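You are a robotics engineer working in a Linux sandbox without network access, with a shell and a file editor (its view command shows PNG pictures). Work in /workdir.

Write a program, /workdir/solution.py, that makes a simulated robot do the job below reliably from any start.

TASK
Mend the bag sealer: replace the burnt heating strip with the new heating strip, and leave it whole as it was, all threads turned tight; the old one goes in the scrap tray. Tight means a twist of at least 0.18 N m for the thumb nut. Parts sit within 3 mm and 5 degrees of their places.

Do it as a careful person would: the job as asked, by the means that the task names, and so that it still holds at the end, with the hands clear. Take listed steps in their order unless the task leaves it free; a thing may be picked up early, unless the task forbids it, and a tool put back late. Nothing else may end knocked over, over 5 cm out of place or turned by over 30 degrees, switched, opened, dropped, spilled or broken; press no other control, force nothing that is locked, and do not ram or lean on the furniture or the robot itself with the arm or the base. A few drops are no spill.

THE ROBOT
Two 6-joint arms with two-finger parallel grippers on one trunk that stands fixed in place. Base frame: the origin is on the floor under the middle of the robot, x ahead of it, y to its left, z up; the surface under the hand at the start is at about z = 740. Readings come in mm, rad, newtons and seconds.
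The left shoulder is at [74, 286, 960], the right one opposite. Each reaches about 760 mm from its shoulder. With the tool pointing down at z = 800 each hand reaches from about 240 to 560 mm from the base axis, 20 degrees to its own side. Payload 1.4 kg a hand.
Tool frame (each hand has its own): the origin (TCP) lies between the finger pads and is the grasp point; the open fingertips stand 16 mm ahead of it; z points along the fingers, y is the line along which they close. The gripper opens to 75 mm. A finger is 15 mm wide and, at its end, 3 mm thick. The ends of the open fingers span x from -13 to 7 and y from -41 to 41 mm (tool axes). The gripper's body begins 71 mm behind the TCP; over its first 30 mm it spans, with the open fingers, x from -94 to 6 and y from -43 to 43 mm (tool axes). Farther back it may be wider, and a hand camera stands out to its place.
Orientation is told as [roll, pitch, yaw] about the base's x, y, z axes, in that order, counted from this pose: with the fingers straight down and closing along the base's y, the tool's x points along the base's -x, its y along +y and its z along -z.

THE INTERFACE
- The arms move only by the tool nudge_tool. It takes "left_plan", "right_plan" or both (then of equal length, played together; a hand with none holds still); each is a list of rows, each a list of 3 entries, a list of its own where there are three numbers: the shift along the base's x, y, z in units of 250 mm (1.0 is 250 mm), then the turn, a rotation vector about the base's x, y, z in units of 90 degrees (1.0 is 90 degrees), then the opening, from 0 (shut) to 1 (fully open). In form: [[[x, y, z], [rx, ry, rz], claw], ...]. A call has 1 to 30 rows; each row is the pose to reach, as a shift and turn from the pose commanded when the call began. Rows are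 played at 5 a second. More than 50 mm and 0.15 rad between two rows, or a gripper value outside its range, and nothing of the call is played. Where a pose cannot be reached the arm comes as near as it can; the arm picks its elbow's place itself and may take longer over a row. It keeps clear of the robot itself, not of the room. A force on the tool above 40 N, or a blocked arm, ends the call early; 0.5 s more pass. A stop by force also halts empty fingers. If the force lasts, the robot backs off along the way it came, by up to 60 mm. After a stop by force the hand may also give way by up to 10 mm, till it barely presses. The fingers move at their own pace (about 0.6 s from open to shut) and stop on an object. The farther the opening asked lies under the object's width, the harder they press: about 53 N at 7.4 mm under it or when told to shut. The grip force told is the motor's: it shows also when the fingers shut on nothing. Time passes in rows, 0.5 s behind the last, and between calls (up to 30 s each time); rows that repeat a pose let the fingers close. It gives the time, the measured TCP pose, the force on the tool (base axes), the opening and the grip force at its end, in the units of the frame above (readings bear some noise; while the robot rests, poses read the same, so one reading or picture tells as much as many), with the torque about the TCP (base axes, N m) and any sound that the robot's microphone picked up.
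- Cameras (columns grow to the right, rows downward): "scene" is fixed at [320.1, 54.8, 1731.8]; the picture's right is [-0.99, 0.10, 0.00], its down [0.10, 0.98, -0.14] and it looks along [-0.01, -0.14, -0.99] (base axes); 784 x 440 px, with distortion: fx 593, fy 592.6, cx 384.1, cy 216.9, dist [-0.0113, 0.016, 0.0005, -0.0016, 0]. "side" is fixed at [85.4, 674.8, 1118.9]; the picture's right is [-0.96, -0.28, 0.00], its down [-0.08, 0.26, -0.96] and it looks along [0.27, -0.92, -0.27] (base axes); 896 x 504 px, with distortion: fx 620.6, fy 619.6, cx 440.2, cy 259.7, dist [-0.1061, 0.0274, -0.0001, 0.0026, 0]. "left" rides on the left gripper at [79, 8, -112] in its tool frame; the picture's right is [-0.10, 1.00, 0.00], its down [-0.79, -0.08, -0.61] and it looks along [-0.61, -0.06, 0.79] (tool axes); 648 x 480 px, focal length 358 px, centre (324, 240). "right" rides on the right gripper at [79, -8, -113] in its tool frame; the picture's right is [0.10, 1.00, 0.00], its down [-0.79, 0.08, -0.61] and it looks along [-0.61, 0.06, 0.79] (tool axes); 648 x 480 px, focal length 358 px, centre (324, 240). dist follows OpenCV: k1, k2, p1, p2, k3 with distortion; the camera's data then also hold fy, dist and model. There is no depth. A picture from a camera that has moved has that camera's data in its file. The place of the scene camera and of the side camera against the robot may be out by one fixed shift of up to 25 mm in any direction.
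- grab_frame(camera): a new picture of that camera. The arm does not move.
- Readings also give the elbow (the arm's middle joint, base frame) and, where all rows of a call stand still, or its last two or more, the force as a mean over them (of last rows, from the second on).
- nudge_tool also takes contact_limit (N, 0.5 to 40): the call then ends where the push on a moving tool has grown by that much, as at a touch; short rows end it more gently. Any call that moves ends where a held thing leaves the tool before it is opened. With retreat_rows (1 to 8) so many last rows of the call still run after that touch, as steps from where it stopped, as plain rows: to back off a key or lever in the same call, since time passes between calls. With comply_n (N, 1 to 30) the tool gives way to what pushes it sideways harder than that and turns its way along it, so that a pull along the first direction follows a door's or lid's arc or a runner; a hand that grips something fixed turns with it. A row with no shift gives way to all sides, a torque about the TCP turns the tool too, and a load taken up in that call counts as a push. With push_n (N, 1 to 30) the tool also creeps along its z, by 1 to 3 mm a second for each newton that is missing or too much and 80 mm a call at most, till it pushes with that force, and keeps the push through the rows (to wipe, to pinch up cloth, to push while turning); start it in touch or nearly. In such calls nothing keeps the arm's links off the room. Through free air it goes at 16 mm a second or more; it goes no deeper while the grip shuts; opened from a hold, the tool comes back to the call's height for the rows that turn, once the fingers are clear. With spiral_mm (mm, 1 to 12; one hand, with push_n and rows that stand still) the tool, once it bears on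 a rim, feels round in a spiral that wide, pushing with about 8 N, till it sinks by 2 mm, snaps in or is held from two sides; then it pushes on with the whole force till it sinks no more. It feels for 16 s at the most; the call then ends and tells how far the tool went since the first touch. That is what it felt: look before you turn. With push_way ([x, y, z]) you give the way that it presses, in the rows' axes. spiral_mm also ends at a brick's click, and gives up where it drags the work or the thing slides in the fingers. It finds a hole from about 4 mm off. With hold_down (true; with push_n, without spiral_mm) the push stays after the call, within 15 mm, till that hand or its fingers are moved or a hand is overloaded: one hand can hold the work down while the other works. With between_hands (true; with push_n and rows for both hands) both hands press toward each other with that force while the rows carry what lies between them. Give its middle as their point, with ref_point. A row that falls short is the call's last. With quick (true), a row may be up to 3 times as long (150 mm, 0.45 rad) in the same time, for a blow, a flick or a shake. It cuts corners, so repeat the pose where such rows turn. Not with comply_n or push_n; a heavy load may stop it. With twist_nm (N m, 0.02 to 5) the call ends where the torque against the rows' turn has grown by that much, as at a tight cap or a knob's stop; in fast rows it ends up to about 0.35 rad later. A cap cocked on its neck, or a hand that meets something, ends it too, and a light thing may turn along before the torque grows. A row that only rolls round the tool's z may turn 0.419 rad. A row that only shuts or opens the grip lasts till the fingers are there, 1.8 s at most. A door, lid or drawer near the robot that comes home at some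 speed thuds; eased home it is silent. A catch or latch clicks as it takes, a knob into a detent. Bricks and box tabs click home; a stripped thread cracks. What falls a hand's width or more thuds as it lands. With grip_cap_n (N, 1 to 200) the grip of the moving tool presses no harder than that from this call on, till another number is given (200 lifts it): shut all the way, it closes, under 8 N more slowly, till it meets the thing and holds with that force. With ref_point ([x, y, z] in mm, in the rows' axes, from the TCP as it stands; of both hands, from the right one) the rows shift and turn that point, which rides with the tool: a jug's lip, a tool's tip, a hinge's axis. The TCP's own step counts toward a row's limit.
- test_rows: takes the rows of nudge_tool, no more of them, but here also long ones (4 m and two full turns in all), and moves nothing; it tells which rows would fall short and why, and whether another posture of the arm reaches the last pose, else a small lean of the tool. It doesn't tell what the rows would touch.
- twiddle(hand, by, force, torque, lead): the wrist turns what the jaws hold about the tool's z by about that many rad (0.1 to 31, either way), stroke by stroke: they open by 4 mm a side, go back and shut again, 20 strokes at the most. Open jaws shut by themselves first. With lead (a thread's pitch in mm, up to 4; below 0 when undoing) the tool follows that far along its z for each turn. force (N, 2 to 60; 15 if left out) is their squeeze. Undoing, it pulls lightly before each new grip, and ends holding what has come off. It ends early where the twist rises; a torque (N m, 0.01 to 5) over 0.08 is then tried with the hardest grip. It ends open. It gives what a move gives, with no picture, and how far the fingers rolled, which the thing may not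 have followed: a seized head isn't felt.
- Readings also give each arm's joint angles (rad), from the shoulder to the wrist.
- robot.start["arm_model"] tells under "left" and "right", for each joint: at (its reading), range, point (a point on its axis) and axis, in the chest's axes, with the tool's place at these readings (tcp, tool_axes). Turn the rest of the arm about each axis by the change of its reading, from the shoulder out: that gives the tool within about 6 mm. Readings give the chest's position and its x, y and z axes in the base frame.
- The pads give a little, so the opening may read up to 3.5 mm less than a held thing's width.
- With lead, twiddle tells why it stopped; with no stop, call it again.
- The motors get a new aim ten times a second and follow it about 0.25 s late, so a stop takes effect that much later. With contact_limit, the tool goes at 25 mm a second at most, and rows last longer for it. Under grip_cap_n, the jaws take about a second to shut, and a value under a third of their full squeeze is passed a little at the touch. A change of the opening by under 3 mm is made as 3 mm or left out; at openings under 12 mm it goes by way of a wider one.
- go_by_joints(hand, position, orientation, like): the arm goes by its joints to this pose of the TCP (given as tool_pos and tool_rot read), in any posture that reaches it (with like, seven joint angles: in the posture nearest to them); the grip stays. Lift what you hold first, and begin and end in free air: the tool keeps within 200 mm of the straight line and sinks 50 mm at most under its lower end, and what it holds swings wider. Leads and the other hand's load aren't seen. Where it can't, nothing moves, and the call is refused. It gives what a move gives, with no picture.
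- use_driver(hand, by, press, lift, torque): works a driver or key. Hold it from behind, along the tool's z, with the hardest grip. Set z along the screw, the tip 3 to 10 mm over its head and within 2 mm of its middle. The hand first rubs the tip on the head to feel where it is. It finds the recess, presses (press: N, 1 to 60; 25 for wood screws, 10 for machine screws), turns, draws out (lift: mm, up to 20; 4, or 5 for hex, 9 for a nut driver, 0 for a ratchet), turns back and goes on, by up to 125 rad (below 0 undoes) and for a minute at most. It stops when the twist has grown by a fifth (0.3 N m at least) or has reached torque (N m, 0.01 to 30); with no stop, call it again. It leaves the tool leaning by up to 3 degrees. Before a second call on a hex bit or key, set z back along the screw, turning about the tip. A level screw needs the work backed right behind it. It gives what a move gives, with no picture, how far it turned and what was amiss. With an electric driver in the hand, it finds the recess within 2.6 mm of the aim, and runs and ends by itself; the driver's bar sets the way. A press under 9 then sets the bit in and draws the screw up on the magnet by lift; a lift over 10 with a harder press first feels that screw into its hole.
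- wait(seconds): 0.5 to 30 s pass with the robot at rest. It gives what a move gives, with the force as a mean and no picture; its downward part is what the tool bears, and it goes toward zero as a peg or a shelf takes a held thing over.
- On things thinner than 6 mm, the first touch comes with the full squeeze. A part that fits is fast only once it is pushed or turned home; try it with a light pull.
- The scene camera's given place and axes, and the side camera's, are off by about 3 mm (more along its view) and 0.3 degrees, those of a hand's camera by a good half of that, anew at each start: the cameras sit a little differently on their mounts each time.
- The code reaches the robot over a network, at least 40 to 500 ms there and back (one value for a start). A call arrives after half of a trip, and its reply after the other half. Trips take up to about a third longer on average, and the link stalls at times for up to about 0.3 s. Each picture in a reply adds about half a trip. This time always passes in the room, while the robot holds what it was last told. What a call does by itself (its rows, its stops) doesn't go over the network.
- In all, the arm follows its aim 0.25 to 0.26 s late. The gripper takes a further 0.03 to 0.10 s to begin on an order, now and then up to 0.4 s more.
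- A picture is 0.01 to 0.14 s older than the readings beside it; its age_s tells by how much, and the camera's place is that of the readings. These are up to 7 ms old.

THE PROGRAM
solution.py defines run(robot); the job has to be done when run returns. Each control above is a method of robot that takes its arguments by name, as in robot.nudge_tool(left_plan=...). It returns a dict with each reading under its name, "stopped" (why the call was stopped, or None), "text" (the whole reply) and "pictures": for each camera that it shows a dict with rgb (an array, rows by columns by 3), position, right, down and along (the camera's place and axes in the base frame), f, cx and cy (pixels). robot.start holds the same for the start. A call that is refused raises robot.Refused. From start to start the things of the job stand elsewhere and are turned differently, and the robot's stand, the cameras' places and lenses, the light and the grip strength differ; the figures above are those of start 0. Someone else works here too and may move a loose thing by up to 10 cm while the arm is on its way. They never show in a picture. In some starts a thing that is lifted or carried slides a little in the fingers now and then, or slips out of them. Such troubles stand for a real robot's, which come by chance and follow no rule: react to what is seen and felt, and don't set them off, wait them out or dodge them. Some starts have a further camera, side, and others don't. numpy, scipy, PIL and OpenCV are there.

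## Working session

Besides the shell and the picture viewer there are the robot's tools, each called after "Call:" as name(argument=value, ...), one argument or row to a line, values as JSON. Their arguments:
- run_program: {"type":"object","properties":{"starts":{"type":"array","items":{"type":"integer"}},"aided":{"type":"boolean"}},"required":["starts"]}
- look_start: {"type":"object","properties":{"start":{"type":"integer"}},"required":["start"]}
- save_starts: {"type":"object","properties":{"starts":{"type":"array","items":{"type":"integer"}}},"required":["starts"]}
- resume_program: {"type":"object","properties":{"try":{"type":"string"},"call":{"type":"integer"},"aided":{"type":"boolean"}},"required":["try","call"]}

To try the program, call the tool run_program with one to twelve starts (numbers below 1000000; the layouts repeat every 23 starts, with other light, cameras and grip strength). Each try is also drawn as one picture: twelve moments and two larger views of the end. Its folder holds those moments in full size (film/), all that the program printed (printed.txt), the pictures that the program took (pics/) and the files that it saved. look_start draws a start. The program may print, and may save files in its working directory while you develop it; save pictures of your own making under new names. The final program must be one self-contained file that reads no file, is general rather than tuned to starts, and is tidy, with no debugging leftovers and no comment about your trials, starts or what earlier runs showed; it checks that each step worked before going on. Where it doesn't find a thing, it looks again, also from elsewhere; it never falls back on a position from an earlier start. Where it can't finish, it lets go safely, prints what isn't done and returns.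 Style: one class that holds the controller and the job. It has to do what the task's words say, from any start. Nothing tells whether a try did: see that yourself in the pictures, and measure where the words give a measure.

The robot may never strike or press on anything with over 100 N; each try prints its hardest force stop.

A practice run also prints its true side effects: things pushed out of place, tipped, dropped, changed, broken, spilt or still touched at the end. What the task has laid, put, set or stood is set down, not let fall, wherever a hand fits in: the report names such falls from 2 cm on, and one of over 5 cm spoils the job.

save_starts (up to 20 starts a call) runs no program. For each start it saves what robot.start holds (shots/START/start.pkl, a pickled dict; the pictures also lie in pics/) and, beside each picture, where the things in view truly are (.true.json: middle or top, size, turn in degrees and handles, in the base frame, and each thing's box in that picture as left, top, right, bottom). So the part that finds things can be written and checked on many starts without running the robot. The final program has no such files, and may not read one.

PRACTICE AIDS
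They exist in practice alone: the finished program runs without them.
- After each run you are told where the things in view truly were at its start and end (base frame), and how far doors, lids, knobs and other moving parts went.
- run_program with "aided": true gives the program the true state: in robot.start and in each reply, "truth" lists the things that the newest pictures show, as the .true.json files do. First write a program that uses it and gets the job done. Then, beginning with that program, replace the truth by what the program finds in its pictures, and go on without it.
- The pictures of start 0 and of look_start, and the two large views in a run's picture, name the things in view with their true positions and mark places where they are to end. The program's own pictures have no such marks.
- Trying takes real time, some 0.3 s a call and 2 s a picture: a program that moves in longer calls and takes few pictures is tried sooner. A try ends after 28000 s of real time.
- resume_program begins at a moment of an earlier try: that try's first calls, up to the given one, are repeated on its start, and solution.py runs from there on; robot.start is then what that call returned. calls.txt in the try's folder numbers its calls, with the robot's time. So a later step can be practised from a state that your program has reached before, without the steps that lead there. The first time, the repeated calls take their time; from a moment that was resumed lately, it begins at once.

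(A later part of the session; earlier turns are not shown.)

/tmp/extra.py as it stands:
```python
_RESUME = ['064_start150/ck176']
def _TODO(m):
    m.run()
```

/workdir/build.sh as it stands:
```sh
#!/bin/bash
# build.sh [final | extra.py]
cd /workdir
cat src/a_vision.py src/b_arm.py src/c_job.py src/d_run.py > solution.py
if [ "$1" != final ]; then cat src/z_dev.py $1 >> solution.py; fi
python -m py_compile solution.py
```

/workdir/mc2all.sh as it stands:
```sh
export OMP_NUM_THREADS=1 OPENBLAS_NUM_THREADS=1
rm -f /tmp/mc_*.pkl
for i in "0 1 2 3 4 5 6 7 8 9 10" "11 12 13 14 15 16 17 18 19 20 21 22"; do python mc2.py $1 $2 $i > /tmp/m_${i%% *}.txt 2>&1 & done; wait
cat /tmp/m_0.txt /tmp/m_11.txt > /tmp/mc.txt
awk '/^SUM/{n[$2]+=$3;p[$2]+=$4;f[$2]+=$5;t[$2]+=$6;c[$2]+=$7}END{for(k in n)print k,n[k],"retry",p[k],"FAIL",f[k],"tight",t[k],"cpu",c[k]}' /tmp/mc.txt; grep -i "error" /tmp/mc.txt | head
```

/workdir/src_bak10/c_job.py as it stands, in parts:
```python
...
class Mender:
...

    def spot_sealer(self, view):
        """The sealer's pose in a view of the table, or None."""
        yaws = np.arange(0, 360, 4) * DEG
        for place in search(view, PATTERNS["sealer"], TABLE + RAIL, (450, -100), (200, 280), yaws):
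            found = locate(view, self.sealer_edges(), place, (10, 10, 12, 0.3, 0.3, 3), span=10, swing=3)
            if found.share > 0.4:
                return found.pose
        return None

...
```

```bash
cd /workdir && cut -c1-230 runs/065_start150/log.txt | head -150
```

```text
 430.9 #176 > install cover
 430.9 #176 > fetch cover
 430.9 #176 > approach cover
 434.9 #177   nudge l n14 d[-222.9  350.    84.1] r[ 1.2 15.6 54.9]  -> [233.0, 389.5, 987.6] F[-0.2, -0.7, 0.3] M[-0.01, 0.01, 0.02] w74.9 0N 
 438.7 #178   nudge r n15 d[   4.6  405.  -206.5] r[-3.7 11.4  2. ]  -> [231.7, 73.4, 786.6] F[-0.5, -0.9, 0.3] M[0.01, -0.01, 0.01] w43.9 0N 
 438.7 #179   locate 1 cover_model span 8 share 0.48 vis 0.58 chg [2.15 5.7  0.88 0.01 0.22 0.02] sd [1.2  0.1  0.77 0.6  0.52 0.09]
 438.7 #179   locate 2 cover_model span 30 share 0.91 vis 0.72 chg [-31.26   5.64   2.18   0.03   0.59   0.03] sd [0.05 0.09 0.71 0.6  0.44 0.06]
 442.5 #180   nudge r n10 d[-32.    3.2   2.8] r[-0.7  0.   0.2]  -> [198.1, 75.8, 790.4] F[1.3, 1.3, -0.2] M[0.01, 0.05, -0.01] w43.9 0N 
 442.5 #181   locate 3 cover_model span 8 share 0.45 vis 0.27 chg [-0.03 -0.05 -0.55 -0.    0.1  -0.01] sd [15.    0.27  1.04  0.6   0.56  0.19]
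 442.5 #181   locate 4 cover_model span 30 share 0.45 vis 0.27 chg [-0.03 -0.05 -0.54 -0.    0.1  -0.01] sd [15.    0.27  1.04  0.6   0.56  0.19]
 442.5 #181 !! SETBACK approach the strip cover isn't where it was
 442.5 #181 > regroup
 442.5 #181 > regroup
 445.1 #182   nudge r n3 d[ 0.  -0.1 -0.1] r[-0.  0.  0.]  -> [197.5, 75.3, 789.8] F[0.2, 0.6, 0.2] M[-0.03, -0.03, 0.01] w53.9 0N 
 446.8 #183   nudge r n5 d[12.8 -0.6 27.7] r[0.  0.2 0. ]  -> [208.1, 74.3, 812.9] F[0.1, -0.5, -0.1] M[0.01, 0.0, 0.01] w53.9 0N 
 446.8 #184   locate 5 sealer_model span 10 share 0.62 vis 0.88 chg [-2.58  1.05  0.4  -0.11 -0.03  1.22] sd [0.4  0.34 2.15 0.28 0.29 0.08]
 446.8 #184 > find_things
 451.3 #185   nudge r n15 d[  14.6 -408.   176.3] r[  4.9 -11.6  -2. ]  -> [225.3, -331.4, 993.6] F[-0.2, -0.3, -0.6] M[-0.02, -0.04, -0.03] w53.9 0N 
 451.3 #188   locate 6 sealer_model span 10 share 0.62 vis 0.88 chg [-2.62  1.07  0.37 -0.11 -0.03  1.22] sd [0.4  0.34 2.16 0.28 0.29 0.08]
 451.3 #188   locate 7 cover_model span 6 share 0.94 vis 1.0 chg [0.81 1.54 0.07 0.   0.02 0.03] sd [0.29 0.12 0.49 0.1  0.1  0.12]
 451.3 #188   locate 8 nut_model span 6 share 0.9 vis 1.0 chg [-0.76  0.38 -0.01  0.    0.    0.  ] sd [0.25 0.23 0.5  0.1  0.1  2.  ]
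 451.3 #188   locate 9 nut_model span 6 share 0.41 vis 0.15 chg [-5.79  6.89  0.05  0.    0.    0.  ] sd [1.22 0.87 0.5  0.1  0.1  2.  ]
 451.3 #188   locate 10 old_strip_model span 6 share 0.76 vis 1.0 chg [-0.55 -0.53  0.11 -0.01  0.01 -0.23] sd [0.32 0.11 0.49 0.1  0.1  0.09]
 451.3 #188   locate 11 old_strip_model span 6 share 0.49 vis 1.0 chg [-1.77  0.78  0.02  0.01  0.    3.98] sd [0.6  0.12 0.5  0.1  0.1  0.1 ]
 451.3 #188   locate 12 old_strip_model span 6 share 0.24 vis 1.0 chg [-7.14  0.13 -0.    0.    0.    0.91] sd [0.39 0.21 0.5  0.1  0.1  0.15]
 451.3 #188   locate 13 nut_model span 6 share 0.88 vis 1.0 chg [-0.25  0.6  -0.   -0.   -0.    0.  ] sd [0.28 0.25 0.5  0.1  0.1  2.  ]
 451.3 #188   locate 14 nut_model span 6 share 0.41 vis 0.15 chg [-5.79  6.89  0.05  0.    0.    0.  ] sd [1.22 0.87 0.5  0.1  0.1  2.  ]
 451.3 #188    shift [18.99 -6.51  9.24  0.    0.    1.34] mount [1.41 0.19 1.22] [ 0.67  1.42 -1.05] {'spares': '[ 256. -124.  744.] [ 0.  0. 98.]', 'scrap': '[340. 180. 744.] [0. 0. 0.]', 'cover': '[271.8  87.6 751.1] [0. 0. 2.]
 451.3 #188 CHECKPOINT regroup 188
 451.3 #188 CHECKPOINT regroup 188
 451.3 #188 > install cover
 451.3 #188 > fetch cover
 451.3 #188 > park cover
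 451.3 #188 > way_to_park cover
 451.3 #188    spot right [ 255. -125.  755.] [ 0.   0.  92.5] cpu 0.74
 451.3 #188 > approach cover
 461.6 #189   nudge r n15 d[  46.4  407.1 -206.8] r[-4.4  1.2  2.2]  -> [273.1, 72.8, 789.0] F[-0.2, -0.5, 0.9] M[0.01, 0.02, 0.03] w43.9 0N 
 461.6 #190   locate 15 cover_model span 8 share 0.9 vis 0.77 chg [-1.42  2.54  2.1   0.07  0.41  0.17] sd [0.9  0.1  0.86 0.54 0.41 0.06]
 463.2 #191   nudge r n3 d[ -2.8   5.6 -12.7] r[-0.2 -0.   0.2]  -> [269.2, 77.7, 776.1] F[-2.1, -1.7, 0.1] M[0.04, 0.03, -0.01] w43.9 0N 
 464.9 #192   nudge r n5 d[  0.5   0.3 -15.9] r[ 0.3 -0.1 -0.2] {'contact_limit': 15} -> [270.0, 79.7, 759.1] F[-0.1, -0.4, 0.8] M[0.04, 0.01, -0.01] w43.9 0N 
 466.4 #193   nudge r n3 d[ 0.  -0.1 -0.1] r[-0.  0.  0.]  -> [270.0, 79.7, 758.8] F[-0.3, -0.2, -0.7] M[0.01, -0.06, -0.02] w23.4 60N 
 466.4 #193 > lift
 468.7 #194   nudge r n8 d[-0.1  1.5 26.4] r[-0.1 -0.1 -0.1]  -> [268.6, 78.5, 778.0] F[0.1, 0.0, -0.8] M[0.01, 0.02, 0.02] w23.4 60N 
 468.7 #194 CHECKPOINT lift 194
 468.7 #194 > put
 474.0 #195   nudge r n22 d[ -27.3 -215.1   34.9] r[ 7.  2. 90.]  -> [241.6, -133.3, 819.5] F[-0.2, 0.1, 0.7] M[-0.03, 0.01, 0.0] w23.4 60N 
 475.0 #196   nudge r n2 d[  0.1  -3.  -31.7] r[-0.4 -0.6  0.2]  -> [242.8, -139.9, 792.4] F[0.4, 1.2, 3.5] M[-0.43, 0.09, 0.0] w23.4 60N 
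 475.0 #197   locate 16 cover_model span 6 share 0.16 vis 0.32 chg [ 0.1   0.41 -0.11 -0.68 -0.16 -0.42] sd [3.   0.27 1.5  1.32 1.2  0.17]
 475.0 #197   locate 17 cover_model span 30 share 0.46 vis 0.28 chg [  3.46   0.28  -0.79  -0.28 -14.83  -0.22] sd [10.81  0.3   2.85  1.63  1.11  0.23]
 475.0 #197    held [ 1.8 -0.   5.4] [-179.9   -0.   180. ]
 476.9 #198   nudge r n3 d[ -0.8   2.3 -17. ] r[ 1.3  0.6 -0. ]  -> [242.4, -137.7, 775.1] F[-0.4, 1.3, 3.2] M[-0.37, -0.01, 0.01] w23.4 60N 
 478.5 #199   nudge r n5 d[ -0.5   0.7 -15.5] r[ 0.3  0.4 -0.2] {'contact_limit': 15} -> [242.8, -136.8, 759.0] F[-0.5, 0.5, 3.2] M[-0.27, 0.03, 0.0] w23.4 60N 
 479.6 #200   nudge r n2 d[ 1.2 -0.4 -0.1] r[-0.   0.3  0.1]  -> [243.0, -137.0, 759.0] F[-0.2, 1.0, 3.3] M[-0.27, 0.04, 0.01] w23.4 60N 
 481.1 #201   nudge r n3 d[ 0.  -0.1 -0. ] r[-0.  0.  0.]  -> [244.1, -136.5, 759.0] F[-0.4, 0.4, 3.2] M[-0.05, -0.04, -0.02] w32.5 1N 
 482.6 #202   nudge r n4 d[ 1.4  0.5 27.8] r[ 0.5  0.4 -0. ]  -> [243.7, -133.9, 781.4] F[0.0, 0.5, 0.4] M[-0.02, -0.01, 0.02] w32.4 0N 
 482.6 #202 CHECKPOINT put 202
 482.6 #202 > approach cover
 485.6 #203   nudge r n10 d[ -2.4 -71.    5.5] r[-0.9 -0.9 -0.1]  -> [240.8, -202.6, 790.4] F[-0.3, 0.2, 0.2] M[0.01, -0.01, -0.01] w44.4 0N 
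 485.6 #204   locate 18 cover_model span 8 share 0.89 vis 0.74 chg [-3.06 -0.11 -1.29  0.02 -0.12 -0.12] sd [0.26 0.08 0.7  0.57 0.46 0.06]
 487.2 #205   nudge r n3 d[  0.8  -6.2 -14.7] r[-0.6 -0.7 -0.1]  -> [241.3, -209.0, 775.7] F[-0.7, 0.0, 0.0] M[0.0, 0.01, 0.0] w44.4 0N 
 488.9 #206   nudge r n5 d[  0.1   0.1 -15.8] r[-0.   0.1  0. ] {'contact_limit': 15} -> [241.6, -209.5, 758.4] F[0.2, 0.7, -1.1] M[-0.03, 0.0, -0.03] w44.4 0N 
 490.4 #207   nudge r n3 d[-0.  -0.1 -0. ] r[-0.  0.  0.]  -> [241.9, -210.0, 758.3] F[0.3, -0.3, 0.1] M[-0.02, 0.0, -0.01] w23.4 60N 
 490.4 #207 > lift
 492.7 #208   nudge r n8 d[ 0.6 -1.  26.1] r[ 0.1 -0.  -0.1]  -> [239.8, -213.4, 781.7] F[0.0, -0.5, -1.9] M[-0.07, -0.02, 0.01] w23.4 60N 
 492.7 #208 CHECKPOINT lift 208
 498.1 #209   nudge r n22 d[172.5  65.2 118. ] r[ -0.4  -0.4 -14.8]  -> [413.5, -147.5, 900.8] F[-3.1, -0.4, -1.0] M[-0.05, 0.0, -0.01] w23.4 60N 
 499.4 #210   nudge r n3 d[ -0.6   0.5 -26.1] r[ 0.4 -0.  -0. ]  -> [413.2, -147.3, 875.3] F[0.2, 0.7, 0.0] M[-0.06, 0.02, -0.02] w23.4 60N 
 499.4 #211   locate 19 cover_model span 6 share 0.83 vis 0.19 chg [ 0.31  0.24  0.79  0.15 -0.06  0.02] sd [0.67 0.21 1.09 0.9  1.04 0.19]
 499.4 #211   locate 20 cover_model span 30 share 0.83 vis 0.19 chg [ 0.02  0.18  1.46  0.07 -0.19 -0.06] sd [1.09 0.31 1.45 1.12 3.   0.46]
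 499.4 #211    held [-72.6   0.2   4.5] [-179.9    0.   180. ]
 499.4 #211   locate 21 sealer_model span 8 share 0.93 vis 0.25 chg [-0.79 -0.14 -0.16 -0.03  0.25 -0.1 ] sd [0.07 0.07 0.29 0.32 0.44 0.08]
 499.4 #211 > onto_stud
 501.9 #212   nudge r n6 d[ -0.7  -1.5 -15. ] r[ 4.8 -1.1 -0.3]  -> [411.6, -148.6, 857.7] F[0.1, -0.7, -1.3] M[-0.04, 0.03, 0.0] w23.4 60N 
 503.0 #213   nudge r n2 d[ 0.4 -0.1 -2.8] r[ 0.3 -0.4  0.1]  -> [411.5, -149.0, 855.1] F[0.4, 0.0, -1.1] M[-0.05, 0.03, -0.02] w23.4 60N 
 503.0 #214   locate 22 cover_model span 6 share 0.83 vis 0.19 chg [ 0.39  0.27  0.65  0.21 -0.08  0.01] sd [0.63 0.21 1.02 0.89 1.03 0.18]
 503.0 #214   locate 23 cover_model span 30 share 0.83 vis 0.19 chg [ 0.3   0.21  1.2   0.18 -0.61 -0.1 ] sd [1.09 0.31 1.45 1.12 3.01 0.46]
 503.0 #214    held [-72.7   0.2   4.6] [-179.8    0.   180. ]
 503.0 #214   locate 24 sealer_model span 8 share 0.92 vis 0.23 chg [-0.06 -0.42  0.37 -0.07  0.12 -0.01] sd [0.08 0.07 0.25 0.28 0.39 0.08]
 504.7 #215   nudge r n2 d[ 0.7  0.2 -2.1] r[-0.1 -0.5  0.3]  -> [412.8, -148.5, 853.2] F[0.9, 0.2, -1.5] M[-0.06, -0.01, 0.0] w23.4 60N 
 505.8 #216   nudge r n2 d[-0.1 -0.  -2.8] r[-0.4  0.1 -0.2]  -> [413.5, -147.9, 852.5] F[0.5, -0.3, -0.3] M[-0.06, 0.01, -0.01] w23.4 60N 
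 505.8 #216    above 0 [ -1.    -0.66 -17.36] -0.26
 507.5 #217   nudge r n5 d[ -0.4  -0.3 -10.8] r[-0.1  0.4 -0.2]  -> [413.9, -148.6, 842.7] F[-1.9, -0.1, -1.1] M[-0.04, 0.04, -0.01] w23.4 59N 
 507.5 #217    peck 0 [-1.28  0.01 -7.57] 0.09
 508.8 #218   nudge r n3 d[-0. -0. -5.] r[-0.  0.  0.]  -> [413.9, -148.3, 837.9] F[0.1, 0.1, -0.9] M[-0.06, 0.02, 0.01] w23.4 60N 
 508.8 #219   locate 25 cover_model span 6 share 0.83 vis 0.19 chg [ 0.5   0.26  0.42  0.1  -0.03 -0.01] sd [0.63 0.21 1.01 0.89 1.03 0.18]
 508.8 #219   locate 26 cover_model span 30 share 0.83 vis 0.19 chg [ 0.56  0.21  0.68  0.06 -0.56 -0.1 ] sd [1.09 0.31 1.46 1.12 3.   0.46]
 508.8 #219    held [-72.8   0.2   4.9] [-179.9   -0.  -180. ]
 508.8 #219   locate 27 sealer_model span 8 share 0.93 vis 0.26 chg [ 0.39 -0.07  0.1   0.22  0.26  0.06] sd [0.07 0.06 0.21 0.23 0.32 0.07]
 508.8 #219    down 0 [-1.27  0.03 -2.64] 0.19
 508.8 #219    astray  [-1.27  0.03 -2.64] 0.19
 514.6 #220   nudge r n22 d[ 0.   1.1 -3.4] r[-6.5  1.7  1.3]  -> [414.7, -146.1, 838.9] F[0.4, 0.6, 1.4] M[0.23, -0.03, -0.1] w23.4 60N 
 515.9 #221   nudge r n3 d[ 0.6 -0.  -0.1] r[-0.3  0.1 -0.9]  -> [414.5, -145.8, 838.8] F[-0.8, -1.5, 2.4] M[0.25, -0.06, -0.07] w23.4 60N 
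 517.0 #222   nudge r n2 d[-0.2 -0.1 -2.7] r[ 1.5 -0.4 -0.1]  -> [414.9, -146.3, 835.1] F[-0.2, 0.5, 1.5] M[0.06, 0.04, 0.01] w23.4 60N 
 517.0 #223   locate 28 cover_model span 6 share 0.81 vis 0.2 chg [-0.07  0.31  0.15  0.31 -0.7   0.2 ] sd [0.61 0.2  0.99 0.92 1.04 0.18]
 517.0 #223   locate 29 cover_model span 30 share 0.83 vis 0.19 chg [ 0.65  0.2   0.25  0.15 -2.93 -0.06] sd [0.95 0.3  1.32 1.16 2.95 0.45]
 517.0 #223    held [-72.1   0.5   4.3] [-179.7    0.7  179.8]
 517.0 #223   locate 30 sealer_model span 8 share 0.92 vis 0.25 chg [0.26 0.25 0.27 0.18 0.26 0.16] sd [0.06 0.07 0.24 0.24 0.35 0.08]
 517.0 #223    seated [ 1.02 -1.59  1.44] [ 1.   -2.55  4.4 ]
 518.9 #224   nudge r n2 d[1.8 1.3 5.6] r[ 0.5 -0.3 -0.4]  -> [414.9, -146.6, 835.4] F[-0.1, 0.2, 0.0] M[-0.03, 0.03, 0.01] w23.4 60N 
 520.4 #225   nudge r n3 d[ 0.  -0.1 -0.1] r[-0.  0.  0.]  -> [415.8, -146.2, 836.2] F[-0.5, -0.5, -0.4] M[-0.02, 0.0, 0.0] w32.4 0N 
 521.9 #226   nudge r n4 d[ 1.1  0.3 29.1] r[ 0.1 -0.  -0.2]  -> [417.4, -145.6, 862.3] F[0.3, 0.4, -0.3] M[-0.01, 0.01, 0.0] w32.4 0N 
 521.9 #226 > check_seat cover
 525.6 #227   nudge r n15 d[-193.1 -187.6  128.2] r[ -2.4   1.6 -77. ]  -> [225.2, -333.5, 992.8] F[-0.6, -0.1, 0.2] M[-0.01, 0.0, 0.01] w32.4 0N 
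 529.2 #228   nudge l n14 d[ 222.1 -349.4  -83.6] r[ -1.2 -15.6 -55.2]  -> [456.3, 42.6, 908.3] F[-0.6, 0.4, 1.2] M[-0.03, 0.04, 0.0] w74.9 0N 
 529.2 #229   locate 31 sealer_model span 8 share 0.81 vis 0.64 chg [-0.18  0.33  0.05 -0.07 -0.   -0.01] sd [0.1  0.21 0.38 0.13 0.1  0.06]
 529.2 #229   locate 32 cover_model span 2 share 0.93 vis 1.0 chg [ 1.18 -0.66  1.13 -0.67 -2.92 -0.86] sd [0.48 0.22 0.27 0.36 0.23 0.16]
 529.2 #229   locate 33 cover_model span 2 share 0.93 vis 1.0 chg [ 1.38 -0.61  1.13 -0.62  0.34 -0.8 ] sd [0.49 0.22 0.25 0.36 0.23 0.16]
 529.2 #229    seated [ 0.9  -0.59  1.12] [ 0.6  -3.75 12.14]
 529.2 #229 !! SETBACK check_seat the strip cover isn't down on both studs
 529.2 #229 > regroup
 529.2 #229 > regroup
 529.2 #230   locate 34 sealer_model span 10 share 0.92 vis 0.4 chg [-7.72  5.77 -1.05 -0.08 -0.01  5.51] sd [1.75 0.66 4.92 0.29 0.3  0.21]
 529.2 #230   locate 35 sealer_model span 10 share 0.92 vis 0.4 chg [-13.29  -2.41  -1.    -0.08   0.01  -2.41] sd [1.64 0.85 4.83 0.29 0.3  0.21]
 529.2 #230   locate 36 sealer_model span 10 share 0.9 vis 0.4 chg [-9.76 17.07 -0.26 -0.08 -0.03 13.44] sd [1.8  0.47 4.88 0.29 0.3  0.21]
 529.2 #230 > find_things
 534.2 #231   nudge l n14 d[-227.   348.3   83.1] r[ 1.2 15.6 55.3]  -> [226.9, 390.3, 987.4] F[-0.1, -0.6, -1.3] M[-0.01, 0.0, 0.01] w74.9 0N 
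 534.2 #234   locate 37 sealer_model span 10 share 0.95 vis 0.88 chg [-1.66 -0.5  -0.99 -0.07 -0.09  1.49] sd [0.43 0.35 2.19 0.28 0.29 0.08]
 534.2 #234   locate 38 nut_model span 6 share 0.9 vis 1.0 chg [ 0.03  1.09 -0.    0.    0.    0.  ] sd [0.25 0.24 0.5  0.1  0.1  2.  ]
 534.2 #234   locate 39 nut_model span 6 share 0.41 vis 0.15 chg [-4.18  7.95  0.05  0.    0.    0.  ] sd [1.32 0.93 0.5  0.1  0.1  2.  ]
 534.2 #234   locate 40 old_strip_model span 6 share 0.76 vis 1.0 chg [-1.19 -0.11  0.11 -0.01  0.01 -0.12] sd [0.35 0.11 0.49 0.1  0.1  0.09]
 534.2 #234   locate 41 old_strip_model span 6 share 0.52 vis 1.0 chg [-0.51 -0.53  0.03 -0.01  0.   -1.88] sd [0.63 0.12 0.5  0.1  0.1  0.1 ]
 534.2 #234   locate 42 old_strip_model span 6 share 0.24 vis 1.0 chg [ 3.06  0.06 -0.01  0.   -0.    0.99] sd [0.57 0.21 0.5  0.1  0.1  0.15]
 534.2 #234   locate 43 nut_model span 6 share 0.9 vis 1.0 chg [-0.42 -0.61  0.   -0.    0.   -0.  ] sd [0.28 0.25 0.5  0.1  0.1  2.  ]
 534.2 #234   locate 44 nut_model span 6 share 0.41 vis 0.15 chg [-4.18  7.95  0.05  0.    0.    0.  ] sd [1.32 0.93 0.5  0.1  0.1  2.  ]
 534.2 #234   locate 45 cover_model span 6 share 0.66 vis 1.0 chg [-1.31  0.38  0.04  0.01 -0.   -0.55] sd [0.27 0.17 0.5  0.1  0.1  0.16]
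 534.2 #234   locate 46 cover_model span 6 share 0.41 vis 1.0 chg [-4.44 -1.26  0.01 -0.    0.   -6.11] sd [0.38 0.27 0.5  0.1  0.1  0.28]
 534.2 #234   locate 47 contour_model span 6 share 0.48 vis 1.0 chg [-2.94 -7.05 -0.01  0.   -0.    2.88] sd [0.36 0.16 0.5  0.1  0.1  0.11]
 534.2 #234   locate 48 contour_model span 6 share 0.66 vis 1.0 chg [-6.97  4.61 -0.06  0.    0.   -0.39] sd [0.25 0.14 0.49 0.1  0.1  0.09]
 534.2 #234   locate 49 contour_model span 6 share 0.5 vis 1.0 chg [-5.74  4.97  0.    0.    0.   -1.7 ] sd [0.25 0.12 0.5  0.1  0.1  0.1 ]
 534.2 #234    shift [19.03 -6.72 10.23  0.    0.    1.44] mount [1.41 0.19 1.22] [ 0.67  1.42 -1.05] {'spares': '[ 252. -124.  744.] [ 0.  0. 98.]', 'scrap': '[340. 180. 744.] [0. 0. 0.]', 'front': '[412.  291.1 754. ] [0. 0. 0.]
 534.2 #234    STRAY cover (123, 12) [444.4 -65.2 837. ] [ 0.  -0.  77.5] truth []
 549.3 #236   nudge l n4 d[ 37.6  18.2 -43.3] r[  9.1 -18.1   6.7]  -> [265.2, 409.5, 947.0] F[-0.4, 0.5, -0.2] M[0.0, 0.02, -0.01] w74.9 0N 
 554.2 #238   nudge l n19 d[  13.1 -164.3   -2.6] r[ -0.2  -0.2 -41.8]  -> [279.2, 244.3, 943.4] F[0.1, 0.7, -0.3] M[0.01, 0.01, 0.02] w74.9 0N 
 556.4 #240   nudge l n6 d[  -1.6 -161.9    1.1] r[ -0.1   0.1 -31.4]  -> [275.1, 84.7, 944.6] F[0.7, 0.2, 0.5] M[-0.01, -0.03, 0.0] w74.9 0N 
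 559.0 #242   nudge l n8 d[143.6 160.2   0.1] r[ 0.6  0.1 35.7]  -> [419.9, 244.8, 945.6] F[0.2, -0.2, -1.0] M[0.04, -0.03, 0.02] w74.9 0N 
 561.3 #244   nudge l n6 d[  -2.  -164.9   -0.6] r[ -0.3   0.2 -22.7]  -> [417.5, 77.3, 945.2] F[-0.6, 0.3, -0.7] M[0.02, 0.0, 0.01] w74.9 0N 
 563.5 #246   nudge l n6 d[ -28.5 -153.8    0.2] r[  0.2  -0.1 -17.7]  -> [392.1, -74.5, 946.7] F[0.7, 1.5, 0.1] M[-0.02, -0.01, -0.01] w74.9 0N 
 567.8 #248   nudge l n16 d[-162.8  465.4   44.7] r[ 4.4 21.  70.3]  -> [226.5, 390.9, 988.8] F[-0.9, -0.7, -0.2] M[0.02, 0.02, 0.04] w74.9 0N 
 573.7 #249   nudge r n22 d[ 47.   82.2 -51.5] r[  1.4 -18.8  12.2]  -> [273.5, -252.3, 940.6] F[0.8, 0.1, -0.4] M[0.01, -0.02, -0.04] w75.0 0N 
 574.9 #250   nudge r n3 d[-1.3  1.   0.7] r[ 0.4 -0.4  0.1]  -> [272.5, -251.3, 942.0] F[0.6, 0.3, 0.4] M[0.0, 0.01, 0.0] w75.0 0N 
 577.1 #252   nudge r n6 d[  4.8 159.   -0.2] r[-0.1 -0.1 31.5]  -> [272.3, -92.2, 943.5] F[-1.0, -0.6, -0.1] M[0.02, 0.0, -0.02] w75.0 0N 
 579.4 #254   nudge r n6 d[144.3   0.3  -2.2] r[ -0.2  -0.3 -13. ]  -> [417.9, -89.5, 942.8] F[-1.6, -1.0, 0.0] M[-0.01, 0.01, -0.01] w75.0 0N 
 581.6 #256   nudge r n6 d[-24.9 153.1  -1.4] r[-0.2  0.4 17.2]  -> [395.2, 62.2, 941.1] F[-0.9, -0.4, 0.2] M[-0.03, 0.0, -0.01] w75.0 0N 
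 581.6 #257 CHECKPOINT regroup 257
 581.6 #257 CHECKPOINT regroup 257
 581.6 #257 > recover
 581.6 #257 > examine cover
 583.6 #258   nudge r n3 d[ 0.  -0.1 -0.1] r[-0.  0.  0.]  -> [395.0, 61.7, 938.4] F[0.4, 1.7, 0.6] M[0.04, 0.0, -0.03] w44.0 0N 
 585.9 #259   nudge r n8 d[  19.1 -209.8  -51.1] r[-5.   4.8 29.6]  -> [413.3, -146.9, 886.8] F[0.3, -0.1, -0.8] M[-0.02, 0.01, 0.01] w44.0 0N 
 585.9 #260   locate 50 cover_model span 30 share 0.93 vis 1.0 chg [ 0.11  1.16 -5.38  0.33 -3.17 -0.45] sd [0.37 0.08 0.71 0.99 0.17 0.05]
```

```bash
cd /workdir && ./build.sh && cp -r src src_bak11 && (time bash mc2all.sh 8 cover,new) 2>&1 | tail -30 | cut -c1-220
```

```text
TypeError: Fake.spot_sealer() takes 2 positional arguments but 3 were given
TypeError: Fake.spot_sealer() takes 2 positional arguments but 3 were given

real	0m7.558s
user	0m14.141s
sys	0m0.227s
```

```bash
cd /workdir && grep -n "def spot_sealer" fake.py && sed -i 's/def spot_sealer(self, view)/def spot_sealer(self, view, shown=0)/; s/def spot_sealer(s, view)/def spot_sealer(s, view, shown=0)/; s/def spot_sealer(s, v)/def spot_sealer(s, v, shown=0)/' fake.py && grep -n "def spot_sealer" fake.py && (time bash mc2all.sh 8 cover,new) 2>&1 | tail -30 | cut -c1-220
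```

```text
51:    def spot_sealer(self,v): return self.sealer()
51:    def spot_sealer(self,v): return self.sealer()
TypeError: Fake.spot_sealer() takes 2 positional arguments but 3 were given
TypeError: Fake.spot_sealer() takes 2 positional arguments but 3 were given

real	0m7.668s
user	0m14.410s
sys	0m0.259s
```

```bash
cd /workdir && sed -i 's/def spot_sealer(self,v)/def spot_sealer(self,v,shown=0)/' fake.py && (time bash mc2all.sh 8 cover,new) 2>&1 | tail -30 | cut -c1-220
```

```text
new 184 retry 0 FAIL 0 tight 0 cpu 94.3499
cover 184 retry 0 FAIL 1 tight 1 cpu 221.137

real	4m53.493s
user	9m0.582s
sys	0m1.627s
```

Call:
run_program(
  starts=[160,161,162,163,164,165,166,167,168,169,170,171],
)

```text
start 160: the program ran to its end; ended at 846 s after 387 calls; force stops 0; side effects: none; picture: runs/066_start160/film.png
truly, at the start (base frame, mm): bag sealer middle [478.0, -62.0, 803.0], turned -90.0 degrees; new heating strip middle [248.0, -108.0, 748.0], turned -100.0 degrees; strip cover middle [482.0, -34.0, 823.0], turned -90.0 degrees; thumb nut middle [483.0, 74.0, 836.0], turned -90.0 degrees; thumb nut middle [482.0, -142.0, 836.0], turned -90.0 degrees; scrap tray top [338.0, 276.0, 744.0], turned -171.0 degrees; spares tray middle [243.0, -107.0, 748.0], turned -100.0 degrees; sealer arm middle [481.0, -336.0, 958.0], turned to 140.0 degrees (shut 0.0, open 140.0); scrap tray middle [338.0, 276.0, 748.0], turned -171.0 degrees; bag sealer leaflet middle [674.0, 7.0, 873.0], turned -93.0 degrees
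truly, at the end (base frame, mm): bag sealer middle [477.0, -62.0, 803.0], turned -90.0 degrees; new heating strip middle [482.0, -33.0, 821.0], turned -90.0 degrees; strip cover middle [481.0, -33.0, 823.0], turned -90.0 degrees; thumb nut middle [481.0, 74.0, 836.0], turned -148.0 degrees; thumb nut middle [481.0, -142.0, 836.0], turned -144.0 degrees; burnt heating strip middle [355.0, 271.0, 748.0], turned 8.0 degrees; scrap tray top [338.0, 276.0, 744.0], turned -171.0 degrees; sealer arm middle [482.0, -336.0, 958.0], turned to 140.0 degrees (shut 0.0, open 140.0); scrap tray middle [338.0, 276.0, 748.0], turned -171.0 degrees; spares tray middle [243.0, -107.0, 748.0], turned -100.0 degrees
truly, parts that move: sealer arm turns from 0 (shut) to 140 (open) degrees: 140 at the start, 140 to 140 on the way, 140 at the end
The sealer is mended.
cpu 31

start 161: the program ran to its end; ended at 813 s after 379 calls; force stops 0; side effects: none; picture: runs/066_start161/film.png
truly, at the start (base frame, mm): bag sealer middle [472.0, -126.0, 803.0], turned -97.0 degrees; new heating strip middle [277.0, -247.0, 748.0], turned -95.0 degrees; strip cover middle [480.0, -98.0, 823.0], turned -97.0 degrees; thumb nut middle [493.0, 9.0, 836.0], turned -97.0 degrees; thumb nut middle [466.0, -206.0, 836.0], turned -97.0 degrees; scrap tray top [326.0, 146.0, 744.0], turned 174.0 degrees; sealer arm middle [441.0, -398.0, 958.0], turned to 140.0 degrees (shut 0.0, open 140.0); spares tray middle [256.0, -241.0, 748.0], turned -101.0 degrees; scrap tray middle [326.0, 146.0, 748.0], turned 174.0 degrees; bag sealer leaflet middle [674.0, -124.0, 873.0], turned -91.0 degrees
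truly, at the end (base frame, mm): bag sealer middle [472.0, -125.0, 803.0], turned -97.0 degrees; new heating strip middle [479.0, -97.0, 821.0], turned -97.0 degrees; strip cover middle [480.0, -98.0, 823.0], turned -97.0 degrees; thumb nut middle [492.0, 9.0, 836.0], turned -136.0 degrees; thumb nut middle [466.0, -205.0, 836.0], turned -144.0 degrees; burnt heating strip middle [339.0, 155.0, 748.0], turned 176.0 degrees; scrap tray top [326.0, 146.0, 744.0], turned 174.0 degrees; sealer arm middle [442.0, -398.0, 958.0], turned to 140.0 degrees (shut 0.0, open 140.0); spares tray middle [256.0, -241.0, 748.0], turned -101.0 degrees; scrap tray middle [326.0, 146.0, 748.0], turned 174.0 degrees
truly, parts that move: sealer arm turns from 0 (shut) to 140 (open) degrees: 140 at the start, 140 to 140 on the way, 140 at the end
The sealer is mended.
cpu 30

start 162: the program ran to its end; ended at 801 s after 336 calls; force stops 0; side effects: none; picture: runs/066_start162/film.png
truly, at the start (base frame, mm): bag sealer middle [468.0, -73.0, 803.0], turned -99.0 degrees; new heating strip middle [283.0, -43.0, 748.0], turned 107.0 degrees; strip cover middle [476.0, -46.0, 823.0], turned -99.0 degrees; thumb nut middle [493.0, 60.0, 836.0], turned -99.0 degrees; thumb nut middle [460.0, -153.0, 836.0], turned -99.0 degrees; burnt heating strip middle [476.0, -46.0, 821.0], turned -99.0 degrees; scrap tray top [383.0, 282.0, 744.0], turned -174.0 degrees; sealer arm middle [431.0, -345.0, 958.0], turned to 140.0 degrees (shut 0.0, open 140.0); spares tray middle [295.0, -78.0, 748.0], turned -86.0 degrees; scrap tray middle [383.0, 282.0, 748.0], turned -174.0 degrees; bag sealer leaflet middle [723.0, -102.0, 873.0], turned -79.0 degrees
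truly, at the end (base frame, mm): bag sealer middle [468.0, -73.0, 803.0], turned -98.0 degrees; new heating strip middle [477.0, -46.0, 821.0], turned 82.0 degrees; strip cover middle [477.0, -46.0, 823.0], turned -98.0 degrees; thumb nut middle [492.0, 61.0, 836.0], turned -155.0 degrees; thumb nut middle [460.0, -153.0, 836.0], turned -174.0 degrees; burnt heating strip middle [389.0, 279.0, 748.0], turned 6.0 degrees; scrap tray top [383.0, 282.0, 744.0], turned -174.0 degrees; sealer arm middle [431.0, -345.0, 958.0], turned to 140.0 degrees (shut 0.0, open 140.0); scrap tray middle [383.0, 282.0, 748.0], turned -174.0 degrees; spares tray middle [295.0, -78.0, 748.0], turned -86.0 degrees
truly, parts that move: sealer arm turns from 0 (shut) to 140 (open) degrees: 140 at the start, 140 to 140 on the way, 140 at the end
The sealer is mended.
cpu 30

start 163: the program ran to its end; ended at 881 s after 364 calls; force stops 0; side effects: none; picture: runs/066_start163/film.png
truly, at the start (base frame, mm): bag sealer middle [446.0, -79.0, 803.0], turned -88.0 degrees; new heating strip middle [237.0, -75.0, 748.0], turned -92.0 degrees; strip cover middle [449.0, -51.0, 823.0], turned -88.0 degrees; thumb nut middle [445.0, 57.0, 836.0], turned -88.0 degrees; thumb nut middle [454.0, -159.0, 836.0], turned -88.0 degrees; burnt heating strip middle [449.0, -51.0, 821.0], turned -88.0 degrees; scrap tray top [366.0, 228.0, 744.0], turned -161.0 degrees; sealer arm middle [461.0, -353.0, 958.0], turned to 140.0 degrees (shut 0.0, open 140.0); scrap tray middle [366.0, 228.0, 748.0], turned -161.0 degrees; spares tray middle [232.0, -75.0, 748.0], turned -92.0 degrees; bag sealer leaflet middle [673.0, -18.0, 873.0], turned -95.0 degrees
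truly, at the end (base frame, mm): bag sealer middle [446.0, -79.0, 803.0], turned -87.0 degrees; new heating strip middle [449.0, -50.0, 821.0], turned -88.0 degrees; strip cover middle [449.0, -50.0, 823.0], turned -88.0 degrees; thumb nut middle [443.0, 57.0, 836.0], turned -142.0 degrees; thumb nut middle [453.0, -159.0, 836.0], turned -133.0 degrees; burnt heating strip middle [370.0, 229.0, 748.0], turned 18.0 degrees; scrap tray top [366.0, 228.0, 744.0], turned -161.0 degrees; sealer arm middle [462.0, -353.0, 958.0], turned to 140.0 degrees (shut 0.0, open 140.0); scrap tray middle [366.0, 228.0, 748.0], turned -161.0 degrees; spares tray middle [232.0, -75.0, 748.0], turned -92.0 degrees
truly, parts that move: sealer arm turns from 0 (shut) to 140 (open) degrees: 140 at the start, 140 to 140 on the way, 140 at the end
The sealer is mended.
cpu 29

start 164: the program ran to its end; ended at 835 s after 382 calls; force stops 0; side effects: none; picture: runs/066_start164/film.png
truly, at the start (base frame, mm): bag sealer middle [467.0, -121.0, 803.0], turned -98.0 degrees; new heating strip middle [275.0, -66.0, 748.0], turned -90.0 degrees; strip cover middle [475.0, -94.0, 823.0], turned -98.0 degrees; thumb nut middle [490.0, 13.0, 836.0], turned -98.0 degrees; thumb nut middle [460.0, -201.0, 836.0], turned -98.0 degrees; scrap tray top [377.0, 194.0, 744.0], turned 180.0 degrees; sealer arm middle [432.0, -393.0, 958.0], turned to 140.0 degrees (shut 0.0, open 140.0); spares tray middle [270.0, -66.0, 748.0], turned -90.0 degrees; scrap tray middle [377.0, 194.0, 748.0], turned 180.0 degrees
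truly, at the end (base frame, mm): bag sealer middle [467.0, -121.0, 803.0], turned -98.0 degrees; new heating strip middle [475.0, -93.0, 821.0], turned -98.0 degrees; strip cover middle [476.0, -93.0, 823.0], turned -98.0 degrees; thumb nut middle [490.0, 13.0, 836.0], turned -160.0 degrees; thumb nut middle [460.0, -201.0, 836.0], turned -130.0 degrees; burnt heating strip middle [400.0, 173.0, 748.0], turned -2.0 degrees; scrap tray top [377.0, 194.0, 744.0], turned 180.0 degrees; sealer arm middle [432.0, -393.0, 958.0], turned to 140.0 degrees (shut 0.0, open 140.0); scrap tray middle [377.0, 194.0, 748.0], turned 180.0 degrees; spares tray middle [270.0, -66.0, 748.0], turned -90.0 degrees
truly, parts that move: sealer arm turns from 0 (shut) to 140 (open) degrees: 140 at the start, 140 to 140 on the way, 140 at the end
The sealer is mended.
cpu 30

start 165: the program ran to its end; ended at 966 s after 404 calls; force stops 0; side effects: none; picture: runs/066_start165/film.png
truly, at the start (base frame, mm): bag sealer middle [442.0, -47.0, 803.0], turned -97.0 degrees; new heating strip middle [243.0, -80.0, 748.0], turned 88.0 degrees; strip cover middle [450.0, -20.0, 823.0], turned -97.0 degrees; thumb nut middle [463.0, 87.0, 836.0], turned -97.0 degrees; thumb nut middle [436.0, -127.0, 836.0], turned -97.0 degrees; scrap tray top [344.0, 268.0, 744.0], turned 178.0 degrees; sealer arm middle [410.0, -319.0, 958.0], turned to 140.0 degrees (shut 0.0, open 140.0); spares tray middle [248.0, -53.0, 748.0], turned -90.0 degrees; scrap tray middle [344.0, 268.0, 748.0], turned 178.0 degrees; bag sealer leaflet middle [675.0, 57.0, 873.0], turned -85.0 degrees
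truly, at the end (base frame, mm): bag sealer middle [442.0, -47.0, 803.0], turned -97.0 degrees; new heating strip middle [450.0, -19.0, 821.0], turned 83.0 degrees; strip cover middle [450.0, -19.0, 823.0], turned -97.0 degrees; thumb nut middle [463.0, 87.0, 836.0], turned -151.0 degrees; thumb nut middle [435.0, -127.0, 836.0], turned -173.0 degrees; burnt heating strip middle [350.0, 268.0, 751.0], turned -2.0 degrees; scrap tray top [344.0, 268.0, 744.0], turned 178.0 degrees; sealer arm middle [411.0, -320.0, 958.0], turned to 140.0 degrees (shut 0.0, open 140.0); scrap tray middle [344.0, 268.0, 748.0], turned 178.0 degrees; spares tray middle [248.0, -53.0, 748.0], turned -90.0 degrees
truly, parts that move: sealer arm turns from 0 (shut) to 140 (open) degrees: 140 at the start, 140 to 140 on the way, 140 at the end
Setback: the strip cover slipped out of the fingers.
Setback: the burnt strip slipped out of the fingers.
The sealer is mended.
cpu 66

start 166: the program ran to its end; ended at 910 s after 404 calls; force stops 0; side effects: none; picture: runs/066_start166/film.png
truly, at the start (base frame, mm): bag sealer middle [445.0, -44.0, 803.0], turned -89.0 degrees; new heating strip middle [221.0, -89.0, 748.0], turned 93.0 degrees; strip cover middle [449.0, -16.0, 823.0], turned -89.0 degrees; thumb nut middle [447.0, 92.0, 836.0], turned -89.0 degrees; thumb nut middle [451.0, -124.0, 836.0], turned -89.0 degrees; scrap tray top [391.0, 277.0, 744.0], turned 177.0 degrees; spares tray middle [245.0, -61.0, 748.0], turned -99.0 degrees; sealer arm middle [454.0, -318.0, 958.0], turned to 140.0 degrees (shut 0.0, open 140.0); scrap tray middle [391.0, 277.0, 748.0], turned 177.0 degrees; bag sealer leaflet middle [670.0, -84.0, 873.0],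 turned -106.0 degrees
truly, at the end (base frame, mm): bag sealer middle [445.0, -44.0, 803.0], turned -89.0 degrees; new heating strip middle [449.0, -16.0, 821.0], turned 91.0 degrees; strip cover middle [449.0, -16.0, 823.0], turned -89.0 degrees; thumb nut middle [447.0, 92.0, 836.0], turned -153.0 degrees; thumb nut middle [450.0, -124.0, 836.0], turned -126.0 degrees; burnt heating strip middle [396.0, 281.0, 748.0], turned -3.0 degrees; scrap tray top [391.0, 277.0, 744.0], turned 177.0 degrees; sealer arm middle [454.0, -319.0, 958.0], turned to 140.0 degrees (shut 0.0, open 140.0); scrap tray middle [391.0, 277.0, 748.0], turned 177.0 degrees; spares tray middle [245.0, -61.0, 748.0], turned -99.0 degrees
truly, parts that move: sealer arm turns from 0 (shut) to 140 (open) degrees: 140 at the start, 140 to 140 on the way, 140 at the end
The sealer is mended.
cpu 33

start 167: the program ran to its end; ended at 916 s after 362 calls; force stops 0; side effects: none; picture: runs/066_start167/film.png
truly, at the start (base frame, mm): bag sealer middle [460.0, -120.0, 803.0], turned -104.0 degrees; new heating strip middle [254.0, -145.0, 748.0], turned 95.0 degrees; strip cover middle [471.0, -94.0, 823.0], turned -104.0 degrees; thumb nut middle [497.0, 11.0, 836.0], turned -104.0 degrees; thumb nut middle [445.0, -199.0, 836.0], turned -104.0 degrees; burnt heating strip middle [471.0, -94.0, 821.0], turned -104.0 degrees; scrap tray top [438.0, 143.0, 744.0], turned -180.0 degrees; sealer arm middle [397.0, -387.0, 958.0], turned to 140.0 degrees (shut 0.0, open 140.0); spares tray middle [281.0, -122.0, 748.0], turned -84.0 degrees; scrap tray middle [438.0, 143.0, 748.0], turned -180.0 degrees; bag sealer leaflet middle [722.0, -174.0, 873.0],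 turned -100.0 degrees
truly, at the end (base frame, mm): bag sealer middle [460.0, -120.0, 803.0], turned -104.0 degrees; new heating strip middle [471.0, -93.0, 821.0], turned 76.0 degrees; strip cover middle [471.0, -93.0, 823.0], turned -104.0 degrees; thumb nut middle [496.0, 11.0, 836.0], turned -159.0 degrees; thumb nut middle [444.0, -198.0, 836.0], turned 179.0 degrees; burnt heating strip middle [439.0, 144.0, 748.0], turned 1.0 degrees; scrap tray top [438.0, 143.0, 744.0], turned -180.0 degrees; sealer arm middle [398.0, -387.0, 958.0], turned to 140.0 degrees (shut 0.0, open 140.0); spares tray middle [281.0, -122.0, 748.0], turned -84.0 degrees; scrap tray middle [438.0, 143.0, 748.0], turned -180.0 degrees
truly, parts that move: sealer arm turns from 0 (shut) to 140 (open) degrees: 140 at the start, 140 to 140 on the way, 140 at the end
The sealer is mended.
cpu 40

start 168: the program ran to its end; ended at 873 s after 366 calls; force stops 0; side effects: none; picture: runs/066_start168/film.png
truly, at the start (base frame, mm): bag sealer middle [441.0, -194.0, 803.0], turned -113.0 degrees; new heating strip middle [246.0, -168.0, 748.0], turned -89.0 degrees; strip cover middle [456.0, -170.0, 823.0], turned -113.0 degrees; thumb nut middle [497.0, -70.0, 836.0], turned -113.0 degrees; thumb nut middle [414.0, -270.0, 836.0], turned -113.0 degrees; scrap tray top [364.0, 136.0, 744.0], turned -165.0 degrees; sealer arm middle [339.0, -449.0, 958.0], turned to 140.0 degrees (shut 0.0, open 140.0); spares tray middle [241.0, -168.0, 748.0], turned -89.0 degrees; scrap tray middle [364.0, 136.0, 748.0], turned -165.0 degrees; bag sealer leaflet middle [674.0, -147.0, 873.0], turned -93.0 degrees
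truly, at the end (base frame, mm): bag sealer middle [441.0, -194.0, 803.0], turned -113.0 degrees; new heating strip middle [457.0, -170.0, 821.0], turned -113.0 degrees; strip cover middle [457.0, -170.0, 823.0], turned -113.0 degrees; thumb nut middle [498.0, -70.0, 836.0], turned -165.0 degrees; thumb nut middle [414.0, -270.0, 836.0], turned -143.0 degrees; burnt heating strip middle [371.0, 133.0, 748.0], turned -166.0 degrees; scrap tray top [364.0, 136.0, 744.0], turned -165.0 degrees; sealer arm middle [339.0, -449.0, 958.0], turned to 140.0 degrees (shut 0.0, open 140.0); spares tray middle [241.0, -168.0, 748.0], turned -89.0 degrees; scrap tray middle [364.0, 136.0, 748.0], turned -165.0 degrees
truly, parts that move: sealer arm turns from 0 (shut) to 140 (open) degrees: 140 at the start, 140 to 140 on the way, 140 at the end
The sealer is mended.
cpu 28

start 169: the program ran to its end; ended at 989 s after 485 calls; force stops 0; side effects: none; picture: runs/066_start169/film.png
truly, at the start (base frame, mm): bag sealer middle [466.0, -62.0, 803.0], turned -75.0 degrees; new heating strip middle [288.0, -2.0, 748.0], turned -88.0 degrees; strip cover middle [462.0, -34.0, 823.0], turned -75.0 degrees; thumb nut middle [435.0, 70.0, 836.0], turned -75.0 degrees; thumb nut middle [490.0, -139.0, 836.0], turned -75.0 degrees; burnt heating strip middle [462.0, -34.0, 821.0], turned -75.0 degrees; scrap tray top [383.0, 276.0, 744.0], turned -176.0 degrees; spares tray middle [284.0, -27.0, 748.0], turned -97.0 degrees; sealer arm middle [539.0, -327.0, 958.0], turned to 140.0 degrees (shut 0.0, open 140.0); scrap tray middle [383.0, 276.0, 748.0], turned -176.0 degrees
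truly, at the end (base frame, mm): bag sealer middle [465.0, -62.0, 803.0], turned -75.0 degrees; new heating strip middle [462.0, -34.0, 821.0], turned -75.0 degrees; strip cover middle [463.0, -34.0, 823.0], turned -75.0 degrees; thumb nut middle [434.0, 70.0, 836.0], turned -142.0 degrees; thumb nut middle [490.0, -139.0, 836.0], turned -108.0 degrees; burnt heating strip middle [397.0, 267.0, 748.0], turned 3.0 degrees; scrap tray top [383.0, 276.0, 744.0], turned -176.0 degrees; scrap tray middle [383.0, 276.0, 748.0], turned -176.0 degrees; sealer arm middle [539.0, -326.0, 958.0], turned to 140.0 degrees (shut 0.0, open 140.0); spares tray middle [284.0, -27.0, 748.0], turned -97.0 degrees
truly, parts that move: sealer arm turns from 0 (shut) to 140 (open) degrees: 140 at the start, 140 to 140 on the way, 140 at the end
Setback: the strip cover isn't where it was.
Setback: the strip cover slipped out of the fingers.
Setback: the strip cover slipped out of the fingers.
The sealer is mended.
cpu 70

start 170: the program ran to its end; ended at 1262 s after 540 calls; force stops 0; side effects: none; picture: runs/066_start170/film.png
truly, at the start (base frame, mm): bag sealer middle [434.0, -133.0, 803.0], turned -99.0 degrees; new heating strip middle [178.0, -143.0, 744.0], turned 90.0 degrees; strip cover middle [443.0, -106.0, 823.0], turned -99.0 degrees; thumb nut middle [460.0, 0.0, 836.0], turned -99.0 degrees; thumb nut middle [425.0, -213.0, 836.0], turned -99.0 degrees; scrap tray top [326.0, 144.0, 744.0], turned -178.0 degrees; sealer arm middle [394.0, -405.0, 958.0], turned to 140.0 degrees (shut 0.0, open 140.0); spares tray middle [271.0, -161.0, 748.0], turned -92.0 degrees; scrap tray middle [326.0, 144.0, 748.0], turned -178.0 degrees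; bag sealer leaflet middle [676.0, -97.0, 873.0], turned -81.0 degrees
truly, at the end (base frame, mm): bag sealer middle [434.0, -133.0, 803.0], turned -99.0 degrees; new heating strip middle [443.0, -105.0, 821.0], turned 81.0 degrees; strip cover middle [441.0, -106.0, 823.0], turned -99.0 degrees; thumb nut middle [459.0, 1.0, 836.0], turned -166.0 degrees; thumb nut middle [425.0, -213.0, 836.0], turned -142.0 degrees; burnt heating strip middle [326.0, 144.0, 748.0], turned 1.0 degrees; scrap tray top [326.0, 144.0, 744.0], turned -178.0 degrees; sealer arm middle [395.0, -404.0, 958.0], turned to 140.0 degrees (shut 0.0, open 140.0); spares tray middle [271.0, -161.0, 748.0], turned -92.0 degrees; scrap tray middle [326.0, 144.0, 748.0], turned -178.0 degrees
truly, parts that move: sealer arm turns from 0 (shut) to 140 (open) degrees: 140 at the start, 140 to 140 on the way, 140 at the end
Setback: the burnt strip slipped out of the fingers.
Setback: no free way for the right hand.
Setback: the burnt strip isn't where it was.
Setback: the burnt strip slipped out of the fingers.
Setback: the new strip slipped out of the fingers.
The sealer is mended.
cpu 136

start 171: the program ran to its end; ended at 944 s after 370 calls; force stops 0; side effects: none; picture: runs/066_start171/film.png
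truly, at the start (base frame, mm): bag sealer middle [485.0, -179.0, 803.0], turned -87.0 degrees; new heating strip middle [308.0, -178.0, 748.0], turned 107.0 degrees; strip cover middle [488.0, -151.0, 823.0], turned -87.0 degrees; thumb nut middle [482.0, -43.0, 836.0], turned -87.0 degrees; thumb nut middle [493.0, -259.0, 836.0], turned -87.0 degrees; burnt heating strip middle [488.0, -151.0, 821.0], turned -87.0 degrees; scrap tray top [379.0, 182.0, 744.0], turned 171.0 degrees; spares tray middle [306.0, -146.0, 748.0], turned -93.0 degrees; sealer arm middle [502.0, -453.0, 958.0], turned to 140.0 degrees (shut 0.0, open 140.0); scrap tray middle [379.0, 182.0, 748.0], turned 171.0 degrees
truly, at the end (base frame, mm): bag sealer middle [485.0, -179.0, 803.0], turned -87.0 degrees; new heating strip middle [488.0, -150.0, 821.0], turned -87.0 degrees; strip cover middle [488.0, -150.0, 823.0], turned -87.0 degrees; thumb nut middle [482.0, -43.0, 836.0], turned -154.0 degrees; thumb nut middle [493.0, -259.0, 836.0], turned -128.0 degrees; burnt heating strip middle [389.0, 180.0, 748.0], turned 169.0 degrees; scrap tray top [379.0, 182.0, 744.0], turned 171.0 degrees; sealer arm middle [502.0, -453.0, 958.0], turned to 140.0 degrees (shut 0.0, open 140.0); spares tray middle [307.0, -145.0, 748.0], turned -93.0 degrees; scrap tray middle [379.0, 182.0, 748.0], turned 171.0 degrees
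truly, parts that move: sealer arm turns from 0 (shut) to 140 (open) degrees: 140 at the start, 140 to 140 on the way, 140 at the end
The sealer is mended.
cpu 32
```

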